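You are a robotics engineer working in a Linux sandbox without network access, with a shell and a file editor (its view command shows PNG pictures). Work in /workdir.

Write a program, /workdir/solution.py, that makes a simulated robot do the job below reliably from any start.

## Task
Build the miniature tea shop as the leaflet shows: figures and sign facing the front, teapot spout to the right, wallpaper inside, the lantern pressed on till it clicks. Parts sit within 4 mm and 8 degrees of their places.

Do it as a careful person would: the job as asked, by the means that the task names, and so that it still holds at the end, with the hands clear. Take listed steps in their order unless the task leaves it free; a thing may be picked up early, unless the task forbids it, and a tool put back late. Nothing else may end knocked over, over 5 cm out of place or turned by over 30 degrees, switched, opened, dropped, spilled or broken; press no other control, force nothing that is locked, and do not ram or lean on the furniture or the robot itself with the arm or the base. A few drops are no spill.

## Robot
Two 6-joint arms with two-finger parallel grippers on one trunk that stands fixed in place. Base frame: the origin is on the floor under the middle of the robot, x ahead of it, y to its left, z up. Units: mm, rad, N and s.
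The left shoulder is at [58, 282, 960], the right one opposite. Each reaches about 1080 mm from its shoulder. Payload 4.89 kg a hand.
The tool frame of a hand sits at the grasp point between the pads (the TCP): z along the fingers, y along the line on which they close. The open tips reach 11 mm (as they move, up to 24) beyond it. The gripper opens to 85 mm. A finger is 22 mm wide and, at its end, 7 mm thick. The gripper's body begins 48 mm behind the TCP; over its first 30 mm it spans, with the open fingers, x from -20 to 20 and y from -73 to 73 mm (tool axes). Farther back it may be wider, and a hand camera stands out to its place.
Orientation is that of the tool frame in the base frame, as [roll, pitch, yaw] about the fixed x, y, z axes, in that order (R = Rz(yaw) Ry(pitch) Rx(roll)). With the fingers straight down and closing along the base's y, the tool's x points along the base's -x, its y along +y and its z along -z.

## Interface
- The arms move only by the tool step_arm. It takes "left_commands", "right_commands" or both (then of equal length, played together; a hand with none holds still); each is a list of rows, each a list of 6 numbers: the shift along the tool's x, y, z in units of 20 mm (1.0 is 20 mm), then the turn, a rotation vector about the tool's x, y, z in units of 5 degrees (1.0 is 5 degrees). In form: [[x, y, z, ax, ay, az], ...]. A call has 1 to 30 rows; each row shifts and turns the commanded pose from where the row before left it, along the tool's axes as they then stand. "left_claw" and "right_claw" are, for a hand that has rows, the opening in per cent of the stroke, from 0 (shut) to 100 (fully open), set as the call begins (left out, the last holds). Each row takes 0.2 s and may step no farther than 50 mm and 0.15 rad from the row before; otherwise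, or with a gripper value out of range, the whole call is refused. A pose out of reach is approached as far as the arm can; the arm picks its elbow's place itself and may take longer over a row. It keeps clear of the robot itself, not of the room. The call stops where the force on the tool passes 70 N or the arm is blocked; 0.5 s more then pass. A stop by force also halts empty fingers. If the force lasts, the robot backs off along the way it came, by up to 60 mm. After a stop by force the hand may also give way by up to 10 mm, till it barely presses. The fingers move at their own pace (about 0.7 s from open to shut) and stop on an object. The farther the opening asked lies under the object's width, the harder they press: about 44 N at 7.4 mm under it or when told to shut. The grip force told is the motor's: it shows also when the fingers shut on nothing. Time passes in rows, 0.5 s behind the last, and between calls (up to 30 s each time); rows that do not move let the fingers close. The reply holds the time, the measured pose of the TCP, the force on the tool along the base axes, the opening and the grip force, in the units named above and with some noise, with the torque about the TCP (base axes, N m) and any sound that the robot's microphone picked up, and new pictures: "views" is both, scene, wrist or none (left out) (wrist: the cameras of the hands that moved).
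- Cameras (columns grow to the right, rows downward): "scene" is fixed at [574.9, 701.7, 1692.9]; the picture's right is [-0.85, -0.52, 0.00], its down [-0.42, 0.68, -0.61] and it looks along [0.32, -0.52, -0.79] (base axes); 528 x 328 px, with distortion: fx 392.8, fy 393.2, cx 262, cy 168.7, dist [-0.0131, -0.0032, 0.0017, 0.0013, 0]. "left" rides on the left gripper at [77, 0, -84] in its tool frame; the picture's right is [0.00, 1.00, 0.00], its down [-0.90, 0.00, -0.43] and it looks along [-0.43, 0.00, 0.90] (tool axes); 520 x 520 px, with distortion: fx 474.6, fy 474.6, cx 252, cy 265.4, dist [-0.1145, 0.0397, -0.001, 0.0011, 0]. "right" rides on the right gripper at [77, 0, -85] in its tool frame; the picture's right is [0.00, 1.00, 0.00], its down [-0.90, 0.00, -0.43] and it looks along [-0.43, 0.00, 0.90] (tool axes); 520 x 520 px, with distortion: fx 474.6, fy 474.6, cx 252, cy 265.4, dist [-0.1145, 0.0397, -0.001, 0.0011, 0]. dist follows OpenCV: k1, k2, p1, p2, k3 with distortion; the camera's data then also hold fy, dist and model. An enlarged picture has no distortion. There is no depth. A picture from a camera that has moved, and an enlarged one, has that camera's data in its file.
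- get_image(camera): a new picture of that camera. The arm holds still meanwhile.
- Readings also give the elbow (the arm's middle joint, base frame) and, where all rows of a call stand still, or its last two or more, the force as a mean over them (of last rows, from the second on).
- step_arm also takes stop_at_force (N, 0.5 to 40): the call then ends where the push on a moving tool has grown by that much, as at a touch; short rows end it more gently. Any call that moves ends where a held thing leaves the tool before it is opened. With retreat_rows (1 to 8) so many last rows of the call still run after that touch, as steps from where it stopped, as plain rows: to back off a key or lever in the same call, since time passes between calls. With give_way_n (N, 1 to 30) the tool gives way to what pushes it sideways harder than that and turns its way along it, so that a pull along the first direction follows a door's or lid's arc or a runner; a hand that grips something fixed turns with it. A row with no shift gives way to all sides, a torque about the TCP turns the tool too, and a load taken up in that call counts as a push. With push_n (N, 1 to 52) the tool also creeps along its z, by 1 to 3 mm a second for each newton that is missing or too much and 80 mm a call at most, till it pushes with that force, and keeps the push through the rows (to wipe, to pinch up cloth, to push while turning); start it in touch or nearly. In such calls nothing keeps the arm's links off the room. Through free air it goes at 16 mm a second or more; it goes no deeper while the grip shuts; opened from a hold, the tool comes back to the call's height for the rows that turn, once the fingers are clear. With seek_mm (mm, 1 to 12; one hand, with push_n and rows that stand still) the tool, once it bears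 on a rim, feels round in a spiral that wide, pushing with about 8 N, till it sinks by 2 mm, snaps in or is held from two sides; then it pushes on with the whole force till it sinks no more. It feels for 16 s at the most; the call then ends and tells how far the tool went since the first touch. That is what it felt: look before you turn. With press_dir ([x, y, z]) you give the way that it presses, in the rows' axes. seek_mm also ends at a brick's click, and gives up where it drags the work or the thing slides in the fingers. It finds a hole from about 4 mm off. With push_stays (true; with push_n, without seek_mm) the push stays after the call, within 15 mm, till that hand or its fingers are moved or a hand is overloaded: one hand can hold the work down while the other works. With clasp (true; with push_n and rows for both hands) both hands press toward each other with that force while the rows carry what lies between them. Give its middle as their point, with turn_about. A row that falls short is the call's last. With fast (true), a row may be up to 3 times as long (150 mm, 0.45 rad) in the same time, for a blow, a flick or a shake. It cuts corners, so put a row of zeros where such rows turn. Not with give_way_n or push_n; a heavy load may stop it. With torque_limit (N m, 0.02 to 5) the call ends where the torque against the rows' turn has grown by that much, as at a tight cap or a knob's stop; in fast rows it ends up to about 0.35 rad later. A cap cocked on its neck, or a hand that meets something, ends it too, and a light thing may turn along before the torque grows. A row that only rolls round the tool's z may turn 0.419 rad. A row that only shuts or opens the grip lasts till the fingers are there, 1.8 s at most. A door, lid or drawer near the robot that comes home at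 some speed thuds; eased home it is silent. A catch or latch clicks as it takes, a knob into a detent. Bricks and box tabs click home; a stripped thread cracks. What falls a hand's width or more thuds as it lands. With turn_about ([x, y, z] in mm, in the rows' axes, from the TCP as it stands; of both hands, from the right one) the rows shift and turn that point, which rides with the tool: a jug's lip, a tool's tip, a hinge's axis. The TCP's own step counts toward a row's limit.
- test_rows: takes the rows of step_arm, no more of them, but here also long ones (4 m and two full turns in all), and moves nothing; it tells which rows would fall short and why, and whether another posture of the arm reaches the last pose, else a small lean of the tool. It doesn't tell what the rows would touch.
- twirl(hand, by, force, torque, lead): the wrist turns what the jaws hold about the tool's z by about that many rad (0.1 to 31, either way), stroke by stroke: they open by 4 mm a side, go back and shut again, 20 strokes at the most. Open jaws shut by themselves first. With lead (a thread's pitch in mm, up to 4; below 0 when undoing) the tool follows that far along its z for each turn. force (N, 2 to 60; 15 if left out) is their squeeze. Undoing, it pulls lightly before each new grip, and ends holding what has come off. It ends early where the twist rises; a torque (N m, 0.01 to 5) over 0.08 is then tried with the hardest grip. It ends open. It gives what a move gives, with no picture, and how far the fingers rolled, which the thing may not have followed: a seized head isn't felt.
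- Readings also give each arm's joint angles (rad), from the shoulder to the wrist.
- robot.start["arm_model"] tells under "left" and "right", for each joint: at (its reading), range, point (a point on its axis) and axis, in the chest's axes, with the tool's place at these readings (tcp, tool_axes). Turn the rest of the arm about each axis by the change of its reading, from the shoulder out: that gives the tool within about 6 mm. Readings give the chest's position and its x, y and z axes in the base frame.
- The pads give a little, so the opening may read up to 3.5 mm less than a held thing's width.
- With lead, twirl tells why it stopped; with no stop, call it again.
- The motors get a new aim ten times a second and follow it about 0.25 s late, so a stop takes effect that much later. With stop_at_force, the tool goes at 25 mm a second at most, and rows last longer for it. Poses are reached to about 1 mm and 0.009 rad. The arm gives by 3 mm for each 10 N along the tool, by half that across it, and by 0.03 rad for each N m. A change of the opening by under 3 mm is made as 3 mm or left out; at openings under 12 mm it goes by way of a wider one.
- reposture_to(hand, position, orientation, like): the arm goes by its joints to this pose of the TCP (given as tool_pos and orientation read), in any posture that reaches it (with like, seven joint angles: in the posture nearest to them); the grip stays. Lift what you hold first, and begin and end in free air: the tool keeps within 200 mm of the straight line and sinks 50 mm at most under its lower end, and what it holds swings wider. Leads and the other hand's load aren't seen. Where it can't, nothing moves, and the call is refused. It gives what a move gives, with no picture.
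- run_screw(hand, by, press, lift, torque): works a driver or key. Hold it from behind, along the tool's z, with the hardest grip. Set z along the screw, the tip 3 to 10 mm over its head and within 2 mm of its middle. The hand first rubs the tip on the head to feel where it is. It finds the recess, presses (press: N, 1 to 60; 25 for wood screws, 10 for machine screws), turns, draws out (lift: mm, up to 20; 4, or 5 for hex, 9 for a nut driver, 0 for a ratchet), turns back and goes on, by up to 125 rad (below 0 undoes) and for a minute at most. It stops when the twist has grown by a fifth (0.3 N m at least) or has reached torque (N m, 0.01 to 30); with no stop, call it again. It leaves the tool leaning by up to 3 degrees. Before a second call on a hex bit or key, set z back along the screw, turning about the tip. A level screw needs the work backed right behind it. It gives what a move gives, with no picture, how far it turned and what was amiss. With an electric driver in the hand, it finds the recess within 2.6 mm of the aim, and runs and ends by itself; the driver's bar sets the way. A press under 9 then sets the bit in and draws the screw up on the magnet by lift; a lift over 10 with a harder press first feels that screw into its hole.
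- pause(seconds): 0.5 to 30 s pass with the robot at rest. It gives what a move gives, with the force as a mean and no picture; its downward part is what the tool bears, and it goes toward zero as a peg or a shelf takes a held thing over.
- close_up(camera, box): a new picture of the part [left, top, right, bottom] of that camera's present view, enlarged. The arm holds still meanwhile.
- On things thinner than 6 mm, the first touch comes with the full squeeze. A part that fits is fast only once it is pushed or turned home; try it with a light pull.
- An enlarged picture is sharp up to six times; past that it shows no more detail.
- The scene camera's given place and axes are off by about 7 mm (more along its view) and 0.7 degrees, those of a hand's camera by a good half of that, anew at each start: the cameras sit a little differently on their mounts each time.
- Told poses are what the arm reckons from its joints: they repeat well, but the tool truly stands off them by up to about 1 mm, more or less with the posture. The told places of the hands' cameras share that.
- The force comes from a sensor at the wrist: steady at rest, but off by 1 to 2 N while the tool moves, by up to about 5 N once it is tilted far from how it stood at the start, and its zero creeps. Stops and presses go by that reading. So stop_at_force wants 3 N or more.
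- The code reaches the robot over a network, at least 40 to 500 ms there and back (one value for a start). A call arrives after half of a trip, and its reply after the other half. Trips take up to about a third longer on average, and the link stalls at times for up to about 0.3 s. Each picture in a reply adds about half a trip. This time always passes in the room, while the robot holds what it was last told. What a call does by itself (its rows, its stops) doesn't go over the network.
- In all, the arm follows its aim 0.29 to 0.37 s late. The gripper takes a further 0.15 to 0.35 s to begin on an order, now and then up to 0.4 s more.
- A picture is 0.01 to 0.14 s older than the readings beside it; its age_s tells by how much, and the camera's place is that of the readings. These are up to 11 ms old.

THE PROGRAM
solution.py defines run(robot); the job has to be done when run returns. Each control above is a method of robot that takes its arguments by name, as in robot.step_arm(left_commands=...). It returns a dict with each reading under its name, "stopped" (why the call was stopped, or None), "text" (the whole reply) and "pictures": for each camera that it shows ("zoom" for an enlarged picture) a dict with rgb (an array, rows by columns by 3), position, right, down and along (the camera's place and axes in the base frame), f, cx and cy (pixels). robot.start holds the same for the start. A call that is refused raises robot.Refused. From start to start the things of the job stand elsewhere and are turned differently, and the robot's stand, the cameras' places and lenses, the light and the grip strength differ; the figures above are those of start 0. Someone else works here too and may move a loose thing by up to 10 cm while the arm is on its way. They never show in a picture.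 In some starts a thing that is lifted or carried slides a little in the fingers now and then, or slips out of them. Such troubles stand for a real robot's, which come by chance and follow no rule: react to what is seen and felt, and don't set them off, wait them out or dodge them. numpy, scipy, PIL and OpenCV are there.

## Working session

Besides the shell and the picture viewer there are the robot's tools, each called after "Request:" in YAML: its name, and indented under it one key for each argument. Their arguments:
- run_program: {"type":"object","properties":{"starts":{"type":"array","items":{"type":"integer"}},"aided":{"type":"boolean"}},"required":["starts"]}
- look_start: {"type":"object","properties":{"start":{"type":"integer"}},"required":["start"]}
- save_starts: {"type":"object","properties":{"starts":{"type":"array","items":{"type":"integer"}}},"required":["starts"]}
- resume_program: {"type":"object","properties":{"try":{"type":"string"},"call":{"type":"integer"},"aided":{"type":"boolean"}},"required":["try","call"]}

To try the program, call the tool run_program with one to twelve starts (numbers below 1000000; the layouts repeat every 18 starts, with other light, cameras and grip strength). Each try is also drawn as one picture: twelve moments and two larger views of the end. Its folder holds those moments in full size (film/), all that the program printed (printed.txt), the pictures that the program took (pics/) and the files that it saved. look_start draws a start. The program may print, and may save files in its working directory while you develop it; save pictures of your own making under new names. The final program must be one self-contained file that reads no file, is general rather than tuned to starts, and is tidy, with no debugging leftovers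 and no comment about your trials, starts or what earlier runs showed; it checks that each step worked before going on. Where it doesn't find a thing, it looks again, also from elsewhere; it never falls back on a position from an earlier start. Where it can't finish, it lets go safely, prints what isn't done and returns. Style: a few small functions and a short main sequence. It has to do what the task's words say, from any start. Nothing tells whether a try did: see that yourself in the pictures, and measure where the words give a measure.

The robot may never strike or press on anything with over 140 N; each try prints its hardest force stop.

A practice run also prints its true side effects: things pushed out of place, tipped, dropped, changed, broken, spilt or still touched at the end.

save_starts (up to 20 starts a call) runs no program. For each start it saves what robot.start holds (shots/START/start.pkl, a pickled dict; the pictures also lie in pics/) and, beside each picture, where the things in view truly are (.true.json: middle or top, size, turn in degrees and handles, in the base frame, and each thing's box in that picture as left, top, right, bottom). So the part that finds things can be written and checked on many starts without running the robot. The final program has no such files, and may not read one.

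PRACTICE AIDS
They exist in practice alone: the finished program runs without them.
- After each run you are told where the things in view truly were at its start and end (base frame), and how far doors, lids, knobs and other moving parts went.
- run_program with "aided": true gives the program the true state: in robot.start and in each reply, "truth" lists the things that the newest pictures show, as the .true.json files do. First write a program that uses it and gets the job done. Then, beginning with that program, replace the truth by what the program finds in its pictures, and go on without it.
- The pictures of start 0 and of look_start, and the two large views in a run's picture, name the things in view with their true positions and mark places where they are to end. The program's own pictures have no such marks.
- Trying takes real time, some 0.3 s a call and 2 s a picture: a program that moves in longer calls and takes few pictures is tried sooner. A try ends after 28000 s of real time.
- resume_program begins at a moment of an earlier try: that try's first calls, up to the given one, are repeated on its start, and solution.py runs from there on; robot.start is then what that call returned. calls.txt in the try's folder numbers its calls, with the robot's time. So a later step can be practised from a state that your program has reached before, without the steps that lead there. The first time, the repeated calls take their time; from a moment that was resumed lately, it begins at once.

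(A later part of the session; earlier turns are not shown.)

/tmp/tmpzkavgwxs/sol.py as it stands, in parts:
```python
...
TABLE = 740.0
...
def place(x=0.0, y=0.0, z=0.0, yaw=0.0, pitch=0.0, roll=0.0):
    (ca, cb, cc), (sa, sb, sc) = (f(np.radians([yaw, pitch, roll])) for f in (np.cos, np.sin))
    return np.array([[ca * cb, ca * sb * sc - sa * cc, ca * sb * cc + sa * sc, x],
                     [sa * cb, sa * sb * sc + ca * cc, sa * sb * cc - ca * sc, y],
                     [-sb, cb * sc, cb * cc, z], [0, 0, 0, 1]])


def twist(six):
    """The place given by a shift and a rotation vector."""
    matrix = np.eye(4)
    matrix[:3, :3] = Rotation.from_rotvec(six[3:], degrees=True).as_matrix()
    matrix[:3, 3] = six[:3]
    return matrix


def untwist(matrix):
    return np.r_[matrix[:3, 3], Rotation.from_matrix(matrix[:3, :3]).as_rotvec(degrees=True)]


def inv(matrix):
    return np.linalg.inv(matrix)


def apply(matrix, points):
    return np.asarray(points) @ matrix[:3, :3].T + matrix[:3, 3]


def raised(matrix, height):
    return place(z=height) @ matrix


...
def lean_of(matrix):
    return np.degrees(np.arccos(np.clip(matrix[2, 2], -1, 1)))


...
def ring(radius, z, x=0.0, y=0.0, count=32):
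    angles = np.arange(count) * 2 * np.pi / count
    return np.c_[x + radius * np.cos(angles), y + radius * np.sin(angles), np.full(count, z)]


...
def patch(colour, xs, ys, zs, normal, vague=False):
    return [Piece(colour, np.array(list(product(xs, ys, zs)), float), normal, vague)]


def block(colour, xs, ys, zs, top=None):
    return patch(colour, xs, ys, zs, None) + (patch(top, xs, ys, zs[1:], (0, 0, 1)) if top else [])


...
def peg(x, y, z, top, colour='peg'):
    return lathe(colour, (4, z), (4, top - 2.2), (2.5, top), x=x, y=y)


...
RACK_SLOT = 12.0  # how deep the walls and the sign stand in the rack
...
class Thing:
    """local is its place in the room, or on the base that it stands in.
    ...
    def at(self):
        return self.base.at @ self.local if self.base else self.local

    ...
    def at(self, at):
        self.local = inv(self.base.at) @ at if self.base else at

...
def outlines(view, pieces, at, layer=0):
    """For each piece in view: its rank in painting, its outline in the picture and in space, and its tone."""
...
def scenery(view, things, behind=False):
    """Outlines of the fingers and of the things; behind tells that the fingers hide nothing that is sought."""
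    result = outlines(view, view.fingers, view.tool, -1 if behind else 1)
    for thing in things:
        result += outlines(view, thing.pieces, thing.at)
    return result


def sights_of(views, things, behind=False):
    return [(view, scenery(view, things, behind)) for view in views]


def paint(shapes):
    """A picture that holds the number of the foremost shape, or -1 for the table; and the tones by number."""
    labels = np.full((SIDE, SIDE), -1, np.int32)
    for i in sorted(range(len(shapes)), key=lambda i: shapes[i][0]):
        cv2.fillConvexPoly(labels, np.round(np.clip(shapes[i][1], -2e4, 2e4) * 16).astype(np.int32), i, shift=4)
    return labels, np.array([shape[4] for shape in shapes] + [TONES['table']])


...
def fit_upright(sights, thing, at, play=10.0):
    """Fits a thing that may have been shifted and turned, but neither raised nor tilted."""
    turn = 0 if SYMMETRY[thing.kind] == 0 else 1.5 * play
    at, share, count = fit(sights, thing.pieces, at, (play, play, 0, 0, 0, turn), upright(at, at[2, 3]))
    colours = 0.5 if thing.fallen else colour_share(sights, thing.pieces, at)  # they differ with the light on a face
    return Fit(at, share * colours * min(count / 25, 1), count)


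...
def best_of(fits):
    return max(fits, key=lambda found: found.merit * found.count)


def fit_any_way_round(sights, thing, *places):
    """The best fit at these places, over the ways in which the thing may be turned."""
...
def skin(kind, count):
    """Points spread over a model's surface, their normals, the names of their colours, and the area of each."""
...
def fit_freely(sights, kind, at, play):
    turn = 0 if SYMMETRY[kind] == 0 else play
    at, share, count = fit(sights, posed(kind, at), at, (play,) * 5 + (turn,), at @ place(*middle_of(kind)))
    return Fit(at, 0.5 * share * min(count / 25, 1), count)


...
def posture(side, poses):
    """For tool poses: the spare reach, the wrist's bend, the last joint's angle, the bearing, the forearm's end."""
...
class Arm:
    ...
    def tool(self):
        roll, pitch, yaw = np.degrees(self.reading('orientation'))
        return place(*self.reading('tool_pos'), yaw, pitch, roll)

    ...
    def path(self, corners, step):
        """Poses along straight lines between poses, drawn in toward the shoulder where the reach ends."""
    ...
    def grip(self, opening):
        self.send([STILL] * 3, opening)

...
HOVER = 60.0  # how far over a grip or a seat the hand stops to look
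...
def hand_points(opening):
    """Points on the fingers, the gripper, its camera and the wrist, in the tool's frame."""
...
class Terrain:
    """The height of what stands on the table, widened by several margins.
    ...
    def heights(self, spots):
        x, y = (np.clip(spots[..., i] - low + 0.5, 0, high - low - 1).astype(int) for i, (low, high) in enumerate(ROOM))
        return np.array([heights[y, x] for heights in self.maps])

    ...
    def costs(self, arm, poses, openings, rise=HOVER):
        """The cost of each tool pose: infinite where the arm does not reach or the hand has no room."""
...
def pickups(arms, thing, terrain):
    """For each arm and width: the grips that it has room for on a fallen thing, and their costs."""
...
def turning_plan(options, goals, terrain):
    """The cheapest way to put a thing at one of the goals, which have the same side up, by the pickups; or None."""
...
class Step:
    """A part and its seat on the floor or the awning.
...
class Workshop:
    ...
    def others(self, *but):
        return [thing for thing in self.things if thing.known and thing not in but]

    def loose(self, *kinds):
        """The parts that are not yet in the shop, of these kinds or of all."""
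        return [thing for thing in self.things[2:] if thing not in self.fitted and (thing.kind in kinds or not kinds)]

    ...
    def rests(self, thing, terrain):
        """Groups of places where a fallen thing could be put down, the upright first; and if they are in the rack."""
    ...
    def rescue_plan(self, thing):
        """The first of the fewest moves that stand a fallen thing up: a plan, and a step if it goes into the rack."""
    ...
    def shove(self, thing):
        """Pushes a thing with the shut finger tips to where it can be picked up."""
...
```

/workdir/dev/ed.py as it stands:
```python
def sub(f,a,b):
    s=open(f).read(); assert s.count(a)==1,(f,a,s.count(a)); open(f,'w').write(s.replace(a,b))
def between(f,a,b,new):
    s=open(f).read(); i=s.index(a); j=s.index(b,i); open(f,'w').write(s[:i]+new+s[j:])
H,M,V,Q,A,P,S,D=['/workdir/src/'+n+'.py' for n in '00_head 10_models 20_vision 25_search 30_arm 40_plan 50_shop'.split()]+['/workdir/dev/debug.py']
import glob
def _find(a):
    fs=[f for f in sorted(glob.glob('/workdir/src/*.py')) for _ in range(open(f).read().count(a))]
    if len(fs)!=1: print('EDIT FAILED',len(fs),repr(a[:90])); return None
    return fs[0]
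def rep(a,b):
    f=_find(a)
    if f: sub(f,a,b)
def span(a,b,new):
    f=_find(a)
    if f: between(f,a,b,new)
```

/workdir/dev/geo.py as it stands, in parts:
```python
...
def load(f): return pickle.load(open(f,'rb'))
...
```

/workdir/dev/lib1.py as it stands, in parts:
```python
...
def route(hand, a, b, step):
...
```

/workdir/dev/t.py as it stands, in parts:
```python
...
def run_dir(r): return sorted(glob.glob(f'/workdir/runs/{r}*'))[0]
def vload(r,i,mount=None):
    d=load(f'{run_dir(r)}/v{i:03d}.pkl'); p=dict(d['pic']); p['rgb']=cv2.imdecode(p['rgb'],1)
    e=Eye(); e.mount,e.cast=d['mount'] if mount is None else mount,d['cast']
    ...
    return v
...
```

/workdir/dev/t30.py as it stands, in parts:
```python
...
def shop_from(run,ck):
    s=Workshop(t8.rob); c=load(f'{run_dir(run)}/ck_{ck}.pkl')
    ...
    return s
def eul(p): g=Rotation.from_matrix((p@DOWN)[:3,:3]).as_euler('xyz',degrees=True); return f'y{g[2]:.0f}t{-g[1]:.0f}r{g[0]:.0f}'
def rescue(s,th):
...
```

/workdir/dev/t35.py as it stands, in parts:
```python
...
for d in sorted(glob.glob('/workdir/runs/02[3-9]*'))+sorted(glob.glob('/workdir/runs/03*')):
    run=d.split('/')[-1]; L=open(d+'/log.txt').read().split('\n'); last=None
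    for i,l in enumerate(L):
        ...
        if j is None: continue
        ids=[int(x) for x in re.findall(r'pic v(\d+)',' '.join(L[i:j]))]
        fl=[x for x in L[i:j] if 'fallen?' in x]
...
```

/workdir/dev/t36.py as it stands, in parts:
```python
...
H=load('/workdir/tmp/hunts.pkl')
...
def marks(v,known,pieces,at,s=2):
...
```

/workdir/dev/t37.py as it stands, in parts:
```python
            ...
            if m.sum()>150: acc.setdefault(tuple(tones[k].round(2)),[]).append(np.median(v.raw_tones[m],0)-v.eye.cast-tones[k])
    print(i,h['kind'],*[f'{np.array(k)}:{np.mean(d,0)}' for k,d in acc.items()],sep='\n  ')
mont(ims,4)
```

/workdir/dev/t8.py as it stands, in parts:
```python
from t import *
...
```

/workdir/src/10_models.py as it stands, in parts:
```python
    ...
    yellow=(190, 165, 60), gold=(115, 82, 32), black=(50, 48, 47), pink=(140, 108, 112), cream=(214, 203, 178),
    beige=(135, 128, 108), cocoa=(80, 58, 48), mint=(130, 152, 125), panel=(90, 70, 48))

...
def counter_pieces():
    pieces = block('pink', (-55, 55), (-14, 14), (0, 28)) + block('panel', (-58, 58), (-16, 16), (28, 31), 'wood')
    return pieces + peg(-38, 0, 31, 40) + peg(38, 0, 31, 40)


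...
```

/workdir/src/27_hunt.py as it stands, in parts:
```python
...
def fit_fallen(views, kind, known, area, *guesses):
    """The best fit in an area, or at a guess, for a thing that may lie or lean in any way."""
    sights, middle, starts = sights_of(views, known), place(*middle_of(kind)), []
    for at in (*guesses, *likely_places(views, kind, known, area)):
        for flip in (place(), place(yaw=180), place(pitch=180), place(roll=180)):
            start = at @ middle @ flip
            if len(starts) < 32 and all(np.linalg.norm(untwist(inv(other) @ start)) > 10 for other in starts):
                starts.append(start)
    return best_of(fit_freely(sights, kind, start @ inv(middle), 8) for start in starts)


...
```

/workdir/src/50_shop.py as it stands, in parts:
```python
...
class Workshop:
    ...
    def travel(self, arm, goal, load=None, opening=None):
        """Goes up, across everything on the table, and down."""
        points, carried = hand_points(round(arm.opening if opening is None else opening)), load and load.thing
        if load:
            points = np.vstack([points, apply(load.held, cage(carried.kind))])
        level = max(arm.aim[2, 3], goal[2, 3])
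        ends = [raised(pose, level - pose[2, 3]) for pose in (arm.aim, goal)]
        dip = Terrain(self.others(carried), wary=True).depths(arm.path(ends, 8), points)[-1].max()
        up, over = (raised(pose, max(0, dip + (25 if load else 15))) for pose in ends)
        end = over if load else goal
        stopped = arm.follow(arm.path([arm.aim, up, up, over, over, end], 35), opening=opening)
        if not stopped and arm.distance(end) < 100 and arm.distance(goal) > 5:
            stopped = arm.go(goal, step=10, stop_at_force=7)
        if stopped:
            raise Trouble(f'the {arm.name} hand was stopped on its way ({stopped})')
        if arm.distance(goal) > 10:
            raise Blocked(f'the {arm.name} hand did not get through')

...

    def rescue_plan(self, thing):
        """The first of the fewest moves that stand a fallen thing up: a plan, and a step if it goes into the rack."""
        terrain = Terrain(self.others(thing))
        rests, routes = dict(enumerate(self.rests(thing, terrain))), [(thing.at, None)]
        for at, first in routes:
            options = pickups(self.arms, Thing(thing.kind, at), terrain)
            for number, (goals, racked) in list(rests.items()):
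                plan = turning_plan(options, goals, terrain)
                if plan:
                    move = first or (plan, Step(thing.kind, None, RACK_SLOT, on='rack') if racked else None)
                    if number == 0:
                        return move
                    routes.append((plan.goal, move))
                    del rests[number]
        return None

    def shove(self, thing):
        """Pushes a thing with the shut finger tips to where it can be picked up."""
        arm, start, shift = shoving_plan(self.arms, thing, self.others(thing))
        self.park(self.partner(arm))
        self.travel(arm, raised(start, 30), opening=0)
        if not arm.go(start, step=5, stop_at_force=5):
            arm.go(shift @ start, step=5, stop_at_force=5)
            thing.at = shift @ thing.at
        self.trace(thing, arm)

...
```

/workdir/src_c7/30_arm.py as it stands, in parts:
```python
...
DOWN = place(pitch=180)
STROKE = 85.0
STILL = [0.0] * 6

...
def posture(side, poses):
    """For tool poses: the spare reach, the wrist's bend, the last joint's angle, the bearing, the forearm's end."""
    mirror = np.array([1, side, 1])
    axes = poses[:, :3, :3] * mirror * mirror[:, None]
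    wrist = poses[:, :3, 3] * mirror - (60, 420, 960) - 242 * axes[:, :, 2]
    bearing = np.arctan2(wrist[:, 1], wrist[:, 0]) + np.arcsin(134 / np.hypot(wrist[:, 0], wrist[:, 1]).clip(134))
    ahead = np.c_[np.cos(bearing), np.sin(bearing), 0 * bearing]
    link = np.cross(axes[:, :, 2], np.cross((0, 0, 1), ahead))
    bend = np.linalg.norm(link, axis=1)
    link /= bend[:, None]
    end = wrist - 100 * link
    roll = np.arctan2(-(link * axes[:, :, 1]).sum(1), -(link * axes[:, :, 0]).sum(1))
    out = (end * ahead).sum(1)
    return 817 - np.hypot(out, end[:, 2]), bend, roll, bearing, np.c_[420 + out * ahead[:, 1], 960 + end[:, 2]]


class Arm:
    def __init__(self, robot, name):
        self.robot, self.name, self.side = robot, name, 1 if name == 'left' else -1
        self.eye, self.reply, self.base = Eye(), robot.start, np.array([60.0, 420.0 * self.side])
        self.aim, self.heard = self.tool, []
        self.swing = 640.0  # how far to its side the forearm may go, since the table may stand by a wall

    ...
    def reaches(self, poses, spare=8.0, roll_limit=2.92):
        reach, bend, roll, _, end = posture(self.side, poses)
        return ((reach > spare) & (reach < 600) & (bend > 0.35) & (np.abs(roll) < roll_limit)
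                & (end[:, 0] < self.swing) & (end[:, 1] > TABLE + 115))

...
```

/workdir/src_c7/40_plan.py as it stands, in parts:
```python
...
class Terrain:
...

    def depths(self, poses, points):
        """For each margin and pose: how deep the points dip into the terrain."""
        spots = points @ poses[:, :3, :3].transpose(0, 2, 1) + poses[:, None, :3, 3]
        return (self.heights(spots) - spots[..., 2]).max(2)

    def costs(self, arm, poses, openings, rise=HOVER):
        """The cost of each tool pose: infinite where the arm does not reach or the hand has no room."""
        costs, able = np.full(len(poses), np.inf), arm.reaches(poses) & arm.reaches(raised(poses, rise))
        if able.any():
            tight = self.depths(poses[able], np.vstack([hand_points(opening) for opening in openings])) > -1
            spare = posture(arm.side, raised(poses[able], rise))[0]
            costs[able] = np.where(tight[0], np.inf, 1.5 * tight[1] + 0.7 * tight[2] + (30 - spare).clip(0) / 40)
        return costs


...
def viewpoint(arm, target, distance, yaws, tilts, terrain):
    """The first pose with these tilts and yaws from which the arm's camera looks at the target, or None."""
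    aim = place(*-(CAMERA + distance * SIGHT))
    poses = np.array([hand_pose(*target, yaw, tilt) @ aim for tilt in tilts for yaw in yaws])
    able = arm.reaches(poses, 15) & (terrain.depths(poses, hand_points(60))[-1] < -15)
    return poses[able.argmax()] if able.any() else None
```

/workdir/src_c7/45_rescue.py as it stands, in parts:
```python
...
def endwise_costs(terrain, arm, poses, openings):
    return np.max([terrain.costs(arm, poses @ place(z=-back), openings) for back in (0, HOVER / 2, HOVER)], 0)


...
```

View /workdir/tmp/a.png

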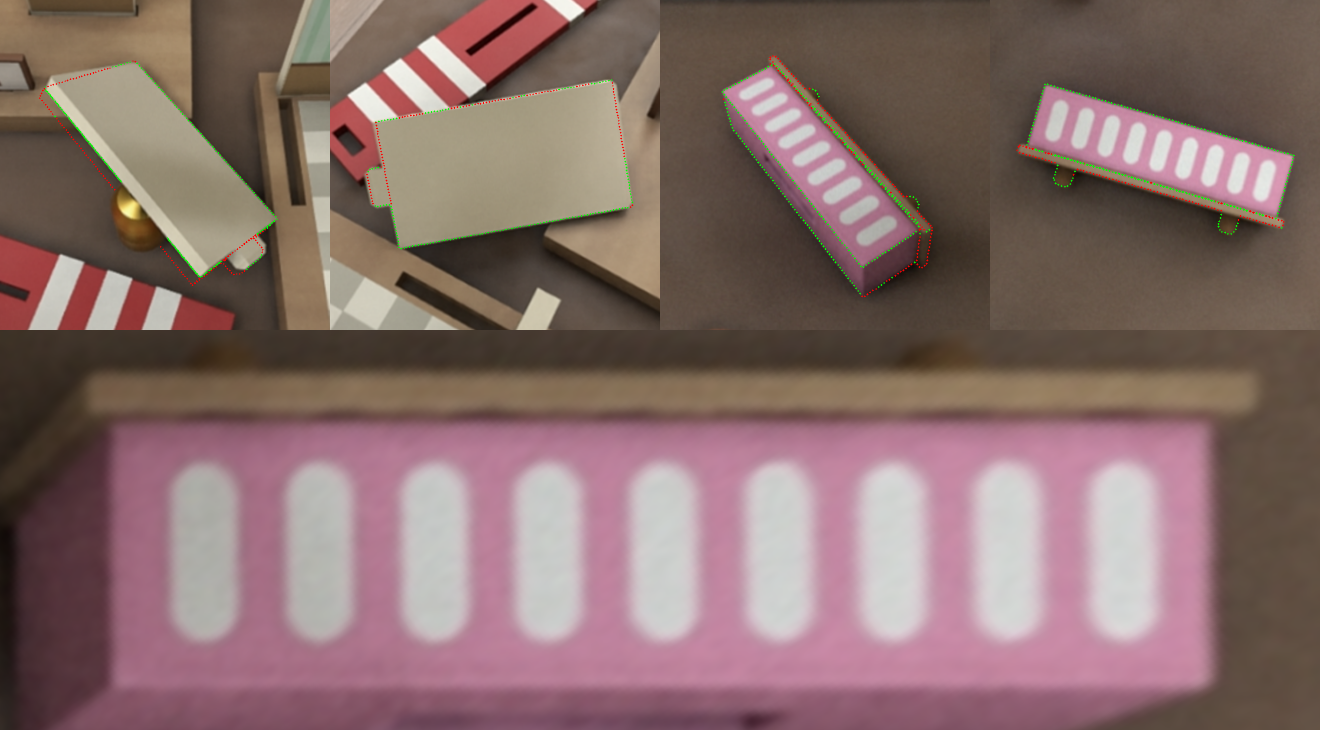

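```bash
cd /workdir/dev && cat > t38.py <<'EOF'
# merits of one kind in recorded views (study / seize / overview) + mean tone errors
from t30 import *
import re
kind=sys.argv[1]; acc={}
for run in sys.argv[2:]:
    L=open(run_dir(run)+'/log.txt').read().split('\n'); res=[]
    s=shop_from(run,'s'); th=s.loose(kind)[0]; c=load(run_dir(run)+'/ck_s.pkl')
    vs=[vload(run,k) for k in range(6)]
    for v in vs: v.eye.mount,v.eye.cast=c['eyes'][v.d['hand']=='left']
    f=fit_upright(sights_of(vs,s.others(th)),th,th.at@place(3,3)); res.append(f'ov {f.merit:.2f} {untwist(inv(th.at)@f.at)[[0,1,5]].round(1)}')
    for what,n in (('study',3),('seize',1)):
        for i in [i for i,l in enumerate(L) if re.search(rf'\] +{what} {kind}\(',l)][:2]:
            ids=[int(x) for x in re.findall(r'pic v(\d+)',' '.join(L[i:i+8]))][:n]; vs=[vload(run,k) for k in ids]
            th=[t for t in vs[0].things if t.kind==kind][0]; oth=[t for t in vs[0].things if t is not th]
            if lean_of(th.at)>1: continue
            th=Thing(kind,th.at,Thing('floor',np.eye(4)))
            f=fit_any_way_round(sights_of(vs,oth),th,th.at) if n>1 else fit_upright(sights_of(vs,oth),th,th.at,4)
            res.append(f'{what} {f.merit:.2f} {untwist(inv(th.at)@f.at)[[0,1,5]].round(1)}')
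            for v in vs:
                own=outlines(v,th.pieces,f.at); lab,tones=paint(own+scenery(v,oth))
                for k in range(len(own)):
                    m=cv2.erode((lab==k).astype(np.uint8),np.ones((3,3)))>0
                    if m.sum()>40: acc.setdefault(tuple(tones[k].round(2)),[]).append(np.median(v.raw_tones[m],0)-v.eye.cast-tones[k])
    print(run,*[re.sub(' +',' ',r) for r in res])
print(*[f'{np.array(k)}:{np.mean(d,0)}' for k,d in acc.items()],sep='\n')
EOF
R="021_start72 021_start79 021_start84 026_start98 026_start104"; python t38.py counter $R
cat > /tmp/e.py <<'EOF'
from ed import *
rep('''    pieces = block('pink', (-55, 55), (-14, 14), (0, 28)) + block('panel', (-58, 58), (-16, 16), (28, 31), 'wood')
    return pieces + peg(-38, 0, 31, 40) + peg(38, 0, 31, 40)
''','''    pieces = block('rose', (-55, 55), (-14, 14), (0, 28))
    for side, x in product((-1, 1), np.arange(-4, 5) * 11.45):
        pieces += patch('chalk', (x - 3.3, x + 3.3), (side * 14,), (5.5, 22.3), (0, side, 0))
    return pieces + block('panel', (-58, 58), (-16, 16), (28, 31), 'wood') + peg(-38, 0, 31, 40) + peg(38, 0, 31, 40)
''')
rep("panel=(90, 70, 48))","panel=(90, 70, 48), rose=(134, 88, 98),\n    chalk=(150, 146, 138))")
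rep('''    return best_of(fit_freely(sights, kind, start @ inv(middle), 8) for start in starts)
''','''    best = best_of(fit_freely(sights, kind, start @ inv(middle), 8) for start in starts)
    rolls = [place(roll=roll) for roll in range(0, 360, 45)]
    for nudge in rolls + [twist(six) for six in np.random.default_rng(0).normal(0, 3, (16, 6))]:
        best = best_of([best, fit_freely(sights, kind, best.at @ middle @ nudge @ inv(middle), 4)])
    return best
''')
EOF
PYTHONPATH=. python /tmp/e.py; python t38.py counter $R
```

```text
021_start72 ov 0.65 [-0. -0. 0.] study 0.60 [ 0.2 0.8 -0.1] study 0.42 [0.2 0.5 0.1] seize 0.47 [ 1.4 -0.6 -0.1] seize 0.65 [ 1.3 -0.5 -0.1]
021_start79 ov 0.65 [0. 0. 0.] study 0.44 [-0.7 -1.1 0.9] seize 0.70 [-0.5 0.5 -0. ]
021_start84 ov 0.55 [ 0. 0.4 -0.3] study 0.35 [ 0.6 -0.3 0.4] seize 0.73 [-0.2 0.3 0.2]
026_start98 ov 0.49 [ 0. -0.2 0. ] study 0.52 [ 0. 0.2 -0.1] study 0.36 [0.7 0.1 0.2] seize 0.45 [-0.4 -0.2 0.1]
026_start104 ov 0.68 [-0. -0. 0.] study 0.66 [ 0.5 -0.3 -0.1] study 0.28 [-0.1 -0.2 0.1] seize 0.58 [ 0. -0.4 -0. ]
[0.24 0.03 1.89]:[ 0.02 -0.05 -0.15]
[ 0.17 -0.23  1.97]:[ 0.02 -0.02 -0.09]
[ 0.27 -0.35  1.81]:[ 0.03 -0.04 -0.11]
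[ 0.23 -0.33  1.69]:[0.03 0.07 0.05]
021_start72 ov 0.64 [-0.2 0.2 -0.1] study 0.56 [ 0.2 0.8 -0. ] study 0.44 [0.1 0.4 0.1] seize 0.47 [ 1.4 -0.6 -0.1] seize 0.65 [ 1.4 -0.5 -0.1]
021_start79 ov 0.66 [0. 0.1 0.1] study 0.45 [-0.7 -1.1 0.9] seize 0.70 [-0.5 0.5 -0. ]
021_start84 ov 0.61 [ 0. 0.8 -0.2] study 0.39 [ 0.5 -0.2 0.4] seize 0.73 [-0.2 0.3 0.2]
026_start98 ov 0.55 [-0.1 -0.2 -0. ] study 0.49 [-0.1 0.2 -0.1] study 0.38 [0.7 0.2 0.2] seize 0.45 [-0.4 -0.2 0.1]
026_start104 ov 0.60 [ 0.1 -0.1 -0. ] study 0.66 [ 0.5 -0.3 -0.1] study 0.31 [-0.2 -0.2 0.1] seize 0.62 [ 0. -0.4 -0. ]
[0.39 0.1  1.84]:[-0.02 -0.06 -0.12]
[ 0.03 -0.05  1.96]:[ 0.05 -0.03 -0.1 ]
[ 0.17 -0.23  1.97]:[ 0.02 -0.02 -0.09]
[ 0.27 -0.35  1.81]:[ 0.03 -0.04 -0.11]
[ 0.23 -0.33  1.69]:[0.03 0.07 0.05]
```

```bash
cd /workdir/dev && (python t36.py 1 3 0 2 9 16 17 19 4 > /tmp/o1 & python t36.py 28 31 34 42 41 45 18 29 39 40 > /tmp/o2; wait; cat /tmp/o1 /tmp/o2)
```

```text
1 short wall 0.32 0.31 n1423 ['0.38', '0.36'] [-0.9  1.7 -3.8] up [-0.47  0.88 -0.07] 35s
3 counter 0.37 0.37 n4162 ['0.22', '0.29'] [-0.1 -0.2  0.2] up [ 0.   -1.    0.09] 42s
0 counter 0.37 0.37 n2449 ['0.35', '0.35'] [ 0.1 -0.  -0. ] up [-0.   -0.02  1.  ] 44s
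2 counter 0.46 0.45 n2211 ['0.46', '0.45'] [-0.  -0.2 -0.1] up [-0.   -0.01  1.  ] 41s
9 sign 0.32 0.34 n2371 ['0.36', '0.37'] [-0.  -0.1  0.1] up [ 0.   -1.    0.02] 38s
16 counter 0.34 0.36 n3630 ['0.23', '0.19'] [ 0.7 -0.8  3. ] up [ 0.  -1.   0.1] 44s
17 counter 0.37 0.36 n3918 ['0.22', '0.27'] [-0.9  0.9 -0.9] up [-0.   -1.    0.09] 44s
19 short wall 0.30 0.30 n1359 ['0.30', '0.27'] [ 0.4 -0.1 -0.5] up [-0.05  0.97  0.24] 32s
4 counter 0.05 0.07 n667 ['0.08', '0.02'] [ 69.2 122.9 -58.2] up [ 0.   -0.58 -0.82] 45s
28 counter 0.40 0.37 n3733 ['0.33', '0.28'] [ 0.2 -0.3  1.3] up [-0.    1.    0.09] 45s
31 counter 0.36 0.37 n3884 ['0.22', '0.22'] [ 2.6 -4.7  7. ] up [-0.01 -1.    0.09] 43s
34 counter 0.37 0.34 n3450 ['0.23', '0.29'] [-0.3 -0.1  0.7] up [-0.    1.    0.06] 46s
42 counter 0.38 0.35 n3502 ['0.31', '0.28'] [-0.1  0.   0.5] up [ 0.   -1.    0.06] 42s
41 sign 0.38 0.33 n1116 ['0.20', '0.15'] [-0.9  0.4 -2.1] up [-0.01  1.    0.  ] 29s
45 short wall 0.36 0.34 n1791 ['0.23', '0.23'] [ 1.   0.1 -0.2] up [-1.    0.02 -0.  ] 36s
18 counter 0.30 0.29 n1376 ['0.31', '0.30'] [ 0.  -0.  -0.2] up [ 0.99 -0.    0.11] 40s
29 counter 0.28 0.29 n1334 ['0.31', '0.30'] [ 0.1 -0.1 -0.2] up [-0.99  0.    0.11] 39s
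39 cake 0.47 0.40 n598 ['0.47', '0.41'] [-0.  0.  0.] up [-0.01  0.01  1.  ] 32s
40 awning 0.42 0.43 n4819 ['0.42', '0.43'] [0. 0. 0.] up [-0.1  0.   1. ] 47s
```

```bash
cd /workdir && sed -n '/INJECTED DROP short/,/^\[90[0-9]|/p' runs/026_start99/log.txt | grep -v "pic v\|checkpoint" | cut -c1-210 | tr -s ' ' | head -40
```

```text
[776|1882] INJECTED DROP short wall (814.8,212.1,1026.9,151.4)
[780|1888] !! TROUBLE the left hand was stopped on its way (injected drop)
[781|1892] take_stock
[796|1934] way floor m0.53 [-0.2 -0.2 -0. ] 6
[796|1934] refit short wall(882.1,245.5,750.0,-89.0) m0.17 d[0.1 5.4 1.6]
[796|1934] hunt short wall [814.7 212.2 979.4]
[804|1962] fallen? short wall m0.36 n933 [868.3 198.2 795.4] up [-9.3 -3.7 -0. ] lean 90 true [ 2.9 -3.9 -0.4 0.1 90. ] 4 11s
[813|1993] fallen? short wall m0.37 n2133 [868. 198.3 795.4] up [-9.3 -3.7 0.1] lean 90 true [ 3.2 -4.1 -0.4 -0.9 90. ] 8 9s
[813|1993] hunted short wall(824.2,250.3,795.0,-139.1) None fallen
[813|1993] install short wall
[813|1993] rescue left w8 c2.1 y136t-14r23>y89t-15r0 (939.3,442.7,784.0,-90.8) up [-1. 0. 0.] R
[813|1993] seize short wall(824.2,250.3,795.0,-139.1) Plan(2.1 left w8 yaw-0 tilt-75 x-35 ->(939.3,442.7,784.0,-90.8))
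[815|2008] refit short wall(824.2,250.0,795.0,-139.1) m0.34 d[ 0.1 -0.1 0. ]
[821|2018] ~ left {'left_claw': 0.0} pos [903.7, 175.8, 827.9] F [1.0, 1.1, 3.0] T [-0.05, 0.26, -0.05] open 8.0 
[834|2050] inspect rack [ 0. 0. 0. 0. 0. -0.] 0.96 aside [-0.3 -0.1 0.7 0.1 1.6 -0.1] [0.82] [0.64] true [-0.6 0.8 1.2 4.8 90. ]
[839|2058] ~ left {'stop_at_force': 6} pos [937.7, 335.5, 831.7] F [1.0, 0.9, -0.3] T [-0.11, 0.16, -0.02] open 8.0 stopped in row 7 (left hand): touch
[840|2067] ~ left {'push_n': 10, 'seek_mm': 4} pos [940.2, 331.3, 819.2] F [1.0, 0.8, 1.4] T [-0.17, 0.14, -0.01] open 8.0 the left tool went since the first touch: [2.2, -3.9, -12.0] | stopped in row 4 (lef
[840|2067] lowered short wall True [ 1.7 0.3 4.8 -1.4 0.3 1.2]
[844|2074] hunt short wall [938.3 374.7 784. ]
[853|2098] fallen? short wall m0.23 n412 [941.2 372.1 784.3] up [-10. -0.1 0. ] lean 90 true [ -1.1 -0.2 -0.3 -45.1 90. ] 4 7s
[862|2129] fallen? short wall m0.23 n902 [941. 372.1 784.4] up [-10. -0.1 0. ] lean 90 true [ -0.9 -0.1 -0.4 -16.5 90. ] 8 9s
[862|2129] hunted short wall(939.7,440.1,784.3,-174.5) None fallen
[862|2129] placed short wall true-meant [ 1.7 -2.7 -0. -100.2 90. ]
[862|2129] rescue left w8 c0.7 y91t-0r1>y89t-0r0 (939.3,442.7,784.0,-90.8) up [-1. 0. 0.] R
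[862|2129] seize short wall(939.7,440.1,784.3,-174.5) Plan(0.7 left w8 yaw0 tilt-90 x-15 ->(939.3,442.7,784.0,-90.8))
[864|2144] refit short wall(939.1,440.4,784.3,-174.6) m0.22 d[ 0. -0.7 -0. ]
[867|2150] ~ left {'left_claw': 0.0} pos [940.6, 377.6, 799.7] F [0.8, 0.9, 0.6] T [-0.05, 0.06, 0.01] open 8.0 
[880|2178] inspect rack [ 0. 0. 0. 0. 0. -0.] 0.97 aside [-0.2 0.1 2. 0.2 1.1 -0. ] [0.82] [0.55] true [ -0.1 1.3 0.6 159.4 90. ]
[884|2184] ~ left {'stop_at_force': 6} pos [938.4, 381.5, 812.3] F [0.8, 0.4, 0.4] T [-0.08, 0.09, 0.01] open 8.0 stopped in row 7 (left hand): touch
[885|2193] ~ left {'push_n': 10, 'seek_mm': 4} pos [941.8, 383.1, 799.1] F [0.1, 0.9, 1.6] T [-0.19, 0.08, 0.01] open 8.0 the left tool went since the first touch: [3.6, 1.4, -13.3] | stopped in row 4 (left 
[885|2193] lowered short wall True [ 1.6 1.6 -1. -1.5 -0.3 -0.4]
[889|2200] hunt short wall [938.3 374.7 784. ]
[898|2225] fallen? short wall m0.24 n419 [942. 377.1 784.1] up [-10. -0. 0.] lean 90 true [ -1. -0.1 -0. -42. 90. ] 4 5s
```

```bash
cd /workdir/dev && ls ../runs/026_start99/ck_r* ../runs/026_start106/ck_r* ../runs/026_start103/ck_r* ../runs/026_start105/ck_r* ../runs/026_start96/ck_r* | sed 's/.*start//' | tr '\n' ' '; cat > /tmp/t.py <<'EOF'
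from t36 import *
h=H[1]; vs=[vload(h['run'],k) for k in h['ids'][:8]]; known=vs[0].things
old=[t for t in vs[5].things if t.kind=='short wall' and lean_of(t.at)>30][0].at
S=sights_of(vs,known)
for at in (old,load('/workdir/tmp/hunt_1.pkl')):
    f=fit_freely(S,'short wall',at,4); print(f.merit,f.count,Thing('short wall',f.at).middle,f.at[2,:3])
th=Thing('short wall',old)
mont([crop(v,marks(v,known,th.pieces,th.at),th.middle,85,out=330) for v in vs[4:]],4)
s=shop_from('026_start99','r862'); th=[t for t in s.loose() if t.fallen][0]; T=Terrain(s.others(th)); R=list(s.rests(th,T))
for d in (0,-3,-6,-12,-25):
    o=pickups(s.arms,Thing(th.kind,place(d)@th.at),T); p=turning_plan(o,R[0][0],T)
    print(d,p and (round(p.cost,1),eul(th.at@p.grip),eul(p.goal@p.grip),p.goal[:3,3],posture(1,np.array([raised(p.goal@p.grip@place(z=-60),60),raised(th.at@p.grip@place(z=-60),60)]))[:3]))
EOF
PYTHONPATH=. python /tmp/t.py
```

```text
103/ck_r278.pkl 103/ck_r313.pkl 103/ck_r764.pkl 103/ck_r786.pkl 103/ck_r820.pkl 103/ck_r842.pkl 105/ck_r300.pkl 105/ck_r338.pkl 105/ck_r768.pkl 106/ck_r219.pkl 106/ck_r253.pkl 106/ck_r730.pkl 106/ck_r766.pkl 106/ck_r802.pkl 96/ck_r238.pkl 96/ck_r281.pkl 96/ck_r798.pkl 96/ck_r843.pkl 99/ck_r1044.pkl 99/ck_r1135.pkl 99/ck_r1261.pkl 99/ck_r282.pkl 99/ck_r321.pkl 99/ck_r813.pkl 99/ck_r862.pkl 99/ck_r907.pkl 99/ck_r954.pkl Traceback (most recent call last):
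  File "/tmp/t.py", line 1, in <module>
    from t36 import *
  File "/workdir/dev/t36.py", line 2, in <module>
    from t30 import *
  File "/workdir/dev/t30.py", line 1, in <module>
    from t import *
  File "/tmp/t.py", line 2, in <module>
    h=H[1]; vs=[vload(h['run'],k) for k in h['ids'][:8]]; known=vs[0].things
      ^
NameError: name 'H' is not defined
```

View /workdir/tmp/a.png

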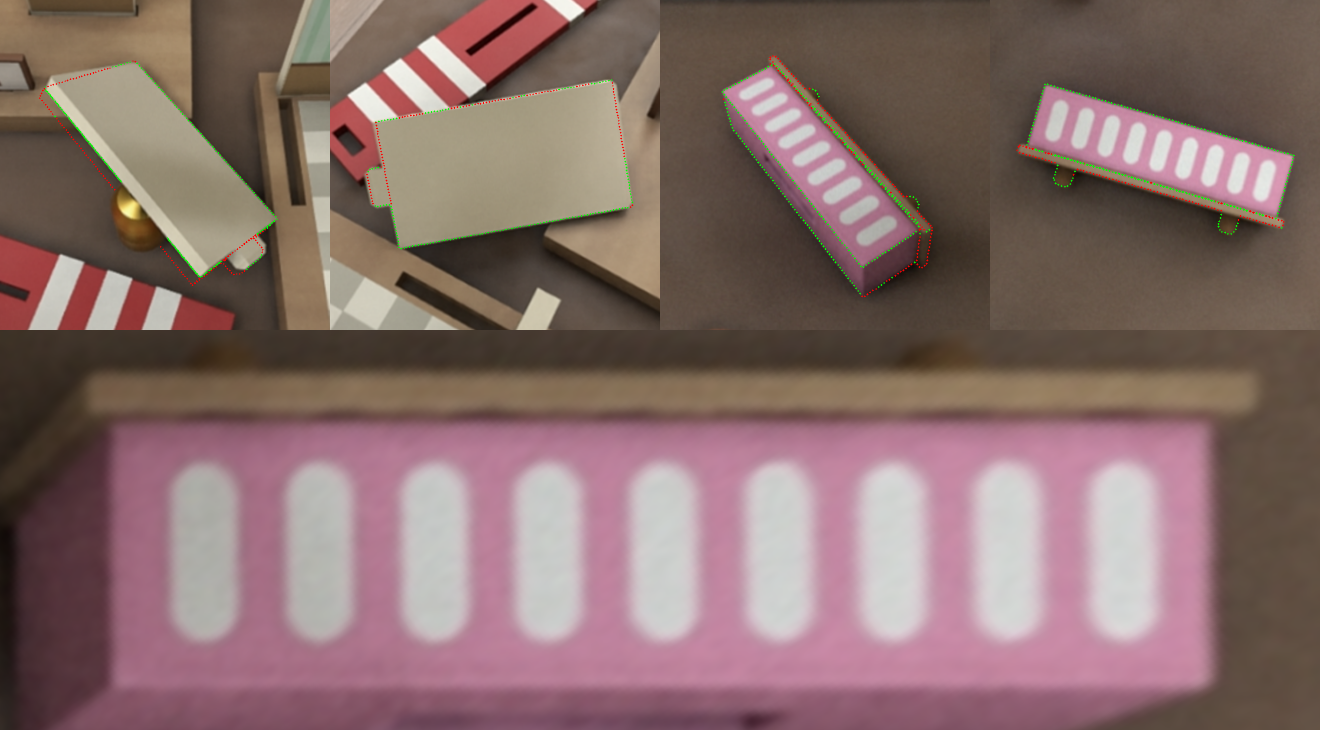

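```bash
cd /workdir/dev && mv /tmp/t.py q.py && python q.py
```

```text
0.30888114932520677 1419 [756.7  276.34 780.62] [-0.47  0.88 -0.07]
0.30335365853658536 1393 [756.72 276.34 780.58] [-0.47  0.88 -0.07]
0 None
-3 None
-6 None
-12 (np.float64(4.3), 'y91t30r1', 'y89t-60r0', array([936.6 , 254.67, 750.  ]), (array([17.73, -2.19]), array([0.56, 0.87]), array([1.01, 1.68])))
-25 (np.float64(4.0), 'y91t30r1', 'y89t-60r0', array([936.6 , 254.67, 750.  ]), (array([16.18, -4.93]), array([0.56, 0.87]), array([1.01, 1.69])))
```

```bash
cd /workdir/dev && cat > /tmp/e.py <<'EOF'
from ed import *
rep('''    """For tool poses: the spare reach, the wrist's bend, the last joint's angle, the bearing, the forearm's end."""''',
    '''    """For tool poses: the spare reach, the wrist's bend, the last joint's angle, the bearing, and the joints.

    These are the points where the arm's middle line bends, from the wrist back to the elbow.
    """''')
rep('''    out = (end * ahead).sum(1)
    return 817 - np.hypot(out, end[:, 2]), bend, roll, bearing, np.c_[420 + out * ahead[:, 1], 960 + end[:, 2]]
''','''    forearm = (end * ahead).sum(1) + 1j * end[:, 2]  # its end, outward and upward in the arm's plane
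    span = np.abs(forearm)
    elbow = 425 * forearm / span * np.exp(1j * np.arccos(((span ** 2 + 425 ** 2 - 392 ** 2) / 850 / span).clip(-1, 1)))
    joints = [wrist, end] + [np.c_[point.real[:, None] * ahead[:, :2], point.imag] for point in (forearm, elbow)]
    return 817 - span, bend, roll, bearing, (np.stack(joints, 1) + SHOULDER) * mirror


def underside(side, poses):
    """For tool poses: points on the lower side of the wrist and the forearm."""
    joints = posture(side, poses)[-1]
    line = np.vstack([np.linspace(joints[:, i], joints[:, i + 1], count) for i, count in enumerate((3, 4, 10))])
    shell = np.vstack([(0, 0, -50), ring(34, -36, count=8)])
    return (line.swapaxes(0, 1)[:, :, None] + shell).reshape(len(poses), -1, 3)
''')
rep("mirror - (60, 420, 960) - 242","mirror - SHOULDER - 242")
rep("STROKE = 85.0\n","SHOULDER = np.array([60.0, 420.0, 960.0])  # where the left arm's first two axes meet\nSTROKE = 85.0\n")
rep("np.array([60.0, 420.0 * self.side])","SHOULDER[:2] * (1, self.side)")
rep('''        reach, bend, roll, _, end = posture(self.side, poses)''','''        reach, bend, roll, _, joints = posture(self.side, poses)''')
rep("(end[:, 0] < self.swing) & (end[:, 1] > TABLE + 115))","(joints[:, 2, 1] * self.side < self.swing) & (joints[:, 2, 2] > TABLE + 115))")
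rep('''    def depths(self, poses, points):
        """For each margin and pose: how deep the points dip into the terrain."""
        spots = points @ poses[:, :3, :3].transpose(0, 2, 1) + poses[:, None, :3, 3]
        return (self.heights(spots) - spots[..., 2]).max(2)
''','''    def depths(self, poses, points, arm=None):
        """For each margin and pose: how deep the points, or the arm that bears them, dip into the terrain."""
        spots = points @ poses[:, :3, :3].transpose(0, 2, 1) + poses[:, None, :3, 3]
        depths = (self.heights(spots) - spots[..., 2]).max(2)
        if arm:
            spots = underside(arm.side, poses)
            depths = np.maximum(depths, (self.heights(spots)[-1] - spots[..., 2]).max(1))
        return depths
''')
rep('''            tight = self.depths(poses[able], np.vstack([hand_points(opening) for opening in openings])) > -1''',
    '''            tight = self.depths(poses[able], np.vstack([hand_points(opening) for opening in openings]), arm) > -1''')
rep("(terrain.depths(poses, hand_points(60))[-1] < -15)","(terrain.depths(poses, hand_points(60), arm)[-1] < -15)")
rep(".depths(arm.path(ends, 8), points)[-1].max()",".depths(arm.path(ends, 8), points, arm)[-1].max()")
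rep('''    return np.max([terrain.costs(arm, poses @ place(z=-back), openings) for back in (0, HOVER / 2, HOVER)], 0)''',
    '''    return np.max([terrain.costs(arm, poses @ place(z=-back), openings, HOVER - back)
                   for back in (0, HOVER / 2, HOVER)], 0)''')
span("    def rescue_plan(self, thing):","    def shove(self, thing):",'''    def rescue_plan(self, thing):
        """The first of the fewest moves that stand a fallen thing up: a plan, and a step if it goes into the rack."""
        def cheapest(goals, racked):
            step = Step(thing.kind, None, RACK_SLOT, on='rack') if racked else None
            plans = [(turning_plan(options, goals, terrain), cost, first) for options, cost, first in starts]
            return min(((place(8) @ plan.goal, cost + plan.cost - 2 * racked, first or (plan, step))
                        for plan, cost, first in plans if plan), key=lambda route: route[1], default=None)

        terrain, routes = Terrain(self.others(thing)), [(thing.at, 0, None)]
        stand, *rests = self.rests(thing, terrain)
        while any(routes):
            starts = [(pickups(self.arms, Thing(thing.kind, at), terrain), *way) for at, *way in filter(None, routes)]
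            done = cheapest(*stand)
            if done:
                return done[2]
            routes = [cheapest(*rest) for rest in rests]
            rests = [rest for rest, route in zip(rests, routes) if not route]
        return None

''')
EOF
PYTHONPATH=. python /tmp/e.py; grep -B5 "in the way to the urn" ../runs/026_start105/log.txt | cut -c1-200; cat > q.py <<'EOF'
from t30 import *
import re
L=open(run_dir('026_start105')+'/log.txt').read().split('\n'); i=[k for k,l in enumerate(L) if 'in the way to the urn' in l][0]
k=int(re.findall(r'pic v(\d+)',' '.join(L[:i]))[-1]); v=vload('026_start105',k); tool=v.tool.copy(); tool[:3,3]=eval(re.search(r'pos (\[.*?\])',L[i-1])[1])
J=posture(1,tool[None])[-1][0]; print(J); w=[t for t in v.things if t.kind=='long wall'][0]
for t in v.things:
    P=apply(t.at,skin(t.kind,6000)[0]); d=[np.linalg.norm(np.linspace(J[i],J[i+1],40)[:,None]-P,axis=2) for i in range(3)]
    if min(x.min() for x in d)<90: print(t.kind,[(x.min().round(),x.min(1).argmin()) for x in d])
print(Terrain(v.things).depths(tool[None],np.zeros((1,3))-(0,0,200),NS(side=1)))
EOF
python q.py
```

```text
[102|316] install urn
[102|316]  seize urn(1066.9,250.3,740.0,0.0) Plan(1.3 left w30 yaw160 tilt-35 x-2 ->(870.5,63.5,762.0,-84.4))
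[104|324]     pic v032 left seize
[104|324]     refit urn(1067.1,249.5,740.0,0.0) m0.73 d[ 0.2 -0.8  0. ]
[106|328]     ~ left {'stop_at_force': 6} pos [1065.0, 249.1, 783.3] F [-1.3, -1.2, 0.8] T [0.17, -0.12, 0.11] open 42.2 the left forearm leant on something, up to 43 N | stops so far: 1 | stopped in 
[106|328]   !! TROUBLE something is in the way to the urn
[[ 934.71  295.88  981.79]
 [ 851.01  294.94  927.08]
 [ 849.49  428.93  927.08]
 [ 476.11  424.71 1046.36]]
short wall [(np.float64(131.0), np.int64(36)), (np.float64(56.0), np.int64(39)), (np.float64(56.0), np.int64(0))]
[[-5.08]
 [-5.08]
 [-5.08]
 [-5.08]]
```

```bash
cd /workdir/dev && cat > /tmp/e.py <<'EOF'
from ed import *
rep("np.vstack([(0, 0, -50), ring(34, -36, count=8)])","np.vstack([(0, 0, -62), ring(40, -52, count=8)])")
EOF
PYTHONPATH=. python /tmp/e.py; cat dry.py; cat > t39.py <<'EOF'
from t30 import *
for a in sys.argv[1:]:
    run,ck=a.split(':'); s=shop_from(run if '_' in run else '026_start'+run,ck); th=[t for t in s.loose() if t.fallen][0]
    print(a,th.kind,th.at[2,:3].round(1),rescue(s,th),flush=True)
EOF
(python t39.py 99:r813 99:r862 99:r282 96:r238 96:r798 > /tmp/o1 & python t39.py 103:r764 103:r786 105:r768 106:r730 105:r300 > /tmp/o2; wait; cat /tmp/o1 /tmp/o2)
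```

```text
from t import *
import t8
def rand_shop(seed):
    r=np.random.default_rng(seed); s=Workshop(t8.rob)
    def put(t,f,gap):
        for _ in range(3000):
            t.local=f()
            if np.linalg.norm(s.right.base-t.at[:2,3])>1030 and t.kind not in('floor','rack','awning'): continue
            if not any(overlap(outline_of(footprint(t),margin=gap),footprint(o)) for o in s.others(t) if not o.base): return
        raise Trouble('layout')
    put(s.floor,lambda:place(r.uniform(790,925),r.uniform(-45,160),762,-90+r.uniform(-5,5) if r.random()<.5 else r.uniform(-180,180)),0)
    put(s.rack,lambda:place(r.uniform(845,1000),r.uniform(265,515),762,r.uniform(-115,-68)),18)
    for t in s.things[2:]:
        if t.kind=='awning': put(t,lambda:place(r.uniform(660,760),r.uniform(330,540),740,90+r.uniform(-25,25)),20)
    for t in s.things[2:]:
        if not t.known:
            fig=t.kind in('cat','frog','rabbit')
            put(t,lambda:place(r.uniform(645,800 if fig else 1085),r.uniform(-530,130),740,r.uniform(-180,180)),28)
    s.table=outline_of(*map(footprint,s.things)); return s
def dry(s):
    log=[]
    for a in s.arms: a.swing=max(a.swing,(s.table[:,1]*a.side).max()+225)
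    def carry(thing,plan,step=None):
        sup=step and s.support(step); g=Rotation.from_matrix((plan.grip@DOWN)[:3,:3]).as_euler('xyz',degrees=True)
        if not step: log.append('r:'+thing.kind[:4])
        elif step.kind in SUNK or step is AWNING or plan.cost>2.5: log.append(f'{thing.kind[:2]}{plan.arm.name[0].upper()}{-g[1]:.0f}'+(f'c{plan.cost:.1f}' if plan.cost>2.5 else ''))
        if step and step.kind in SUNK:
            o=s.partner(plan.arm); at=raised(plan.goal,step.engage+22); mid=apply(at,corners_of(thing.kind).mean(0)/2); T=Terrain(s.others())
            n=[y for y in(-45,-10,-80) if viewpoint(o,mid,400,near([y*o.side],20),(35,28,42),T) is not None]
            if len(n)<3: log.append(f'aside{n}')
        thing.local,thing.base=(inv(sup.at)@plan.goal if step else plan.goal),sup
    def slide(slab,handle,goal):
        if footprint_shift(slab,goal)<8: return
        lane=swept(slab,goal,10)
        for thing in s.loose():
            if not thing.base and overlap(footprint(thing),lane): carry(thing,s.relay_plan(thing,keep_off=[lane]))
        if not best_plan(s.arms,handle,goal@inv(slab.at)@handle.at,Terrain(s.others()),Terrain([])): raise Trouble('no grip to draw '+slab.kind)
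        log.append(f'{slab.kind}{(goal-slab.at)[:2,3].round().astype(int)}{wrap(yaw_of(goal)-yaw_of(slab.at)):.0f}'); slab.at=goal
    s.carry,s.slide=carry,slide; s.study=lambda t:None; s.survey=s.press_lantern=s.take_stock=lambda:None
    s.attempt=lambda f,*a: f(*a) if not(a and isinstance(a[0],Step) and not s.loose(a[0].kind)) else None
    log.append(f'F{s.floor.at[0,3]:.0f},{s.floor.at[1,3]:.0f},{yaw_of(s.floor.at):.0f}')
    try: build(s)
    except Trouble as e: log.append('!!!! '+str(e))
    return ' '.join(log)
if __name__=='__main__':
    for i in range(int(sys.argv[1]),int(sys.argv[2])):
        t0=time.time()
        try: s=t8.shop_of(i) if i<18 else rand_shop(i)
        except Trouble: continue
        print(i,dry(s),f'{time.time()-t0:.0f}s',flush=True)
99:r813 short wall [-0.9 -0.4  0. ] lw8 c1.5 y136t-14r23>y-91t-15 up[-1  0  0]R | lw8 c3.6 y-91t30>y89t-60 up[0 0 1]R 31s
99:r862 short wall [-1. -0.  0.] lw8 c4.2 y91t30r1>y89t-60 up[0 0 1]R 3s
99:r282 counter [-0.   1.   0.1] rw31 c3.2 y-115t30r-8>y180t-60 up[-1  0  0] | rw30 c2.7 y90t-60>y0t30 up[0 0 1] 89s
96:r238 counter [0.  1.  0.1] rw31 c2.8 y87t30r9>y90t-60 up[1 0 0] | lw30 c2.7 y180t-60>y-90t30 up[0 0 1] 125s
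96:r798 short wall [-1. -0.  0.] lw8 c0.5 y108t0>y-70t0 up[-1  0  0]R | lw8 c2.7 y-70t30>y110t-60 up[0 0 1]R 27s
103:r764 short wall [-0.   1.   0.3] shove l y143t-0r0 [ 3. 25.] | lw68 c7.9 y-68t-15r-2>y16t60 up[0 0 1]R 19s
103:r786 short wall [-0.   1.   0.2] NONE 3s
105:r768 short wall [ 0.1  1.  -0.1] lw68 c10.6 y-110t-49r7>y12t45 up[0 0 1]R 1s
106:r730 short wall [ 0.   0.9 -0.3] lw68 c1.2 y96t4r-1>y0t-15 up[0 1 0] | lw68 c4.8 y180t-30>y3t60 up[0 0 1]R 11s
105:r300 counter [-0.  -1.   0.1] rw31 c2.8 y39t30r-10>y-90t-60 up[1 0 0] | lw30 c2.8 y180t-60>y-120t30 up[0 0 1] 61s
```

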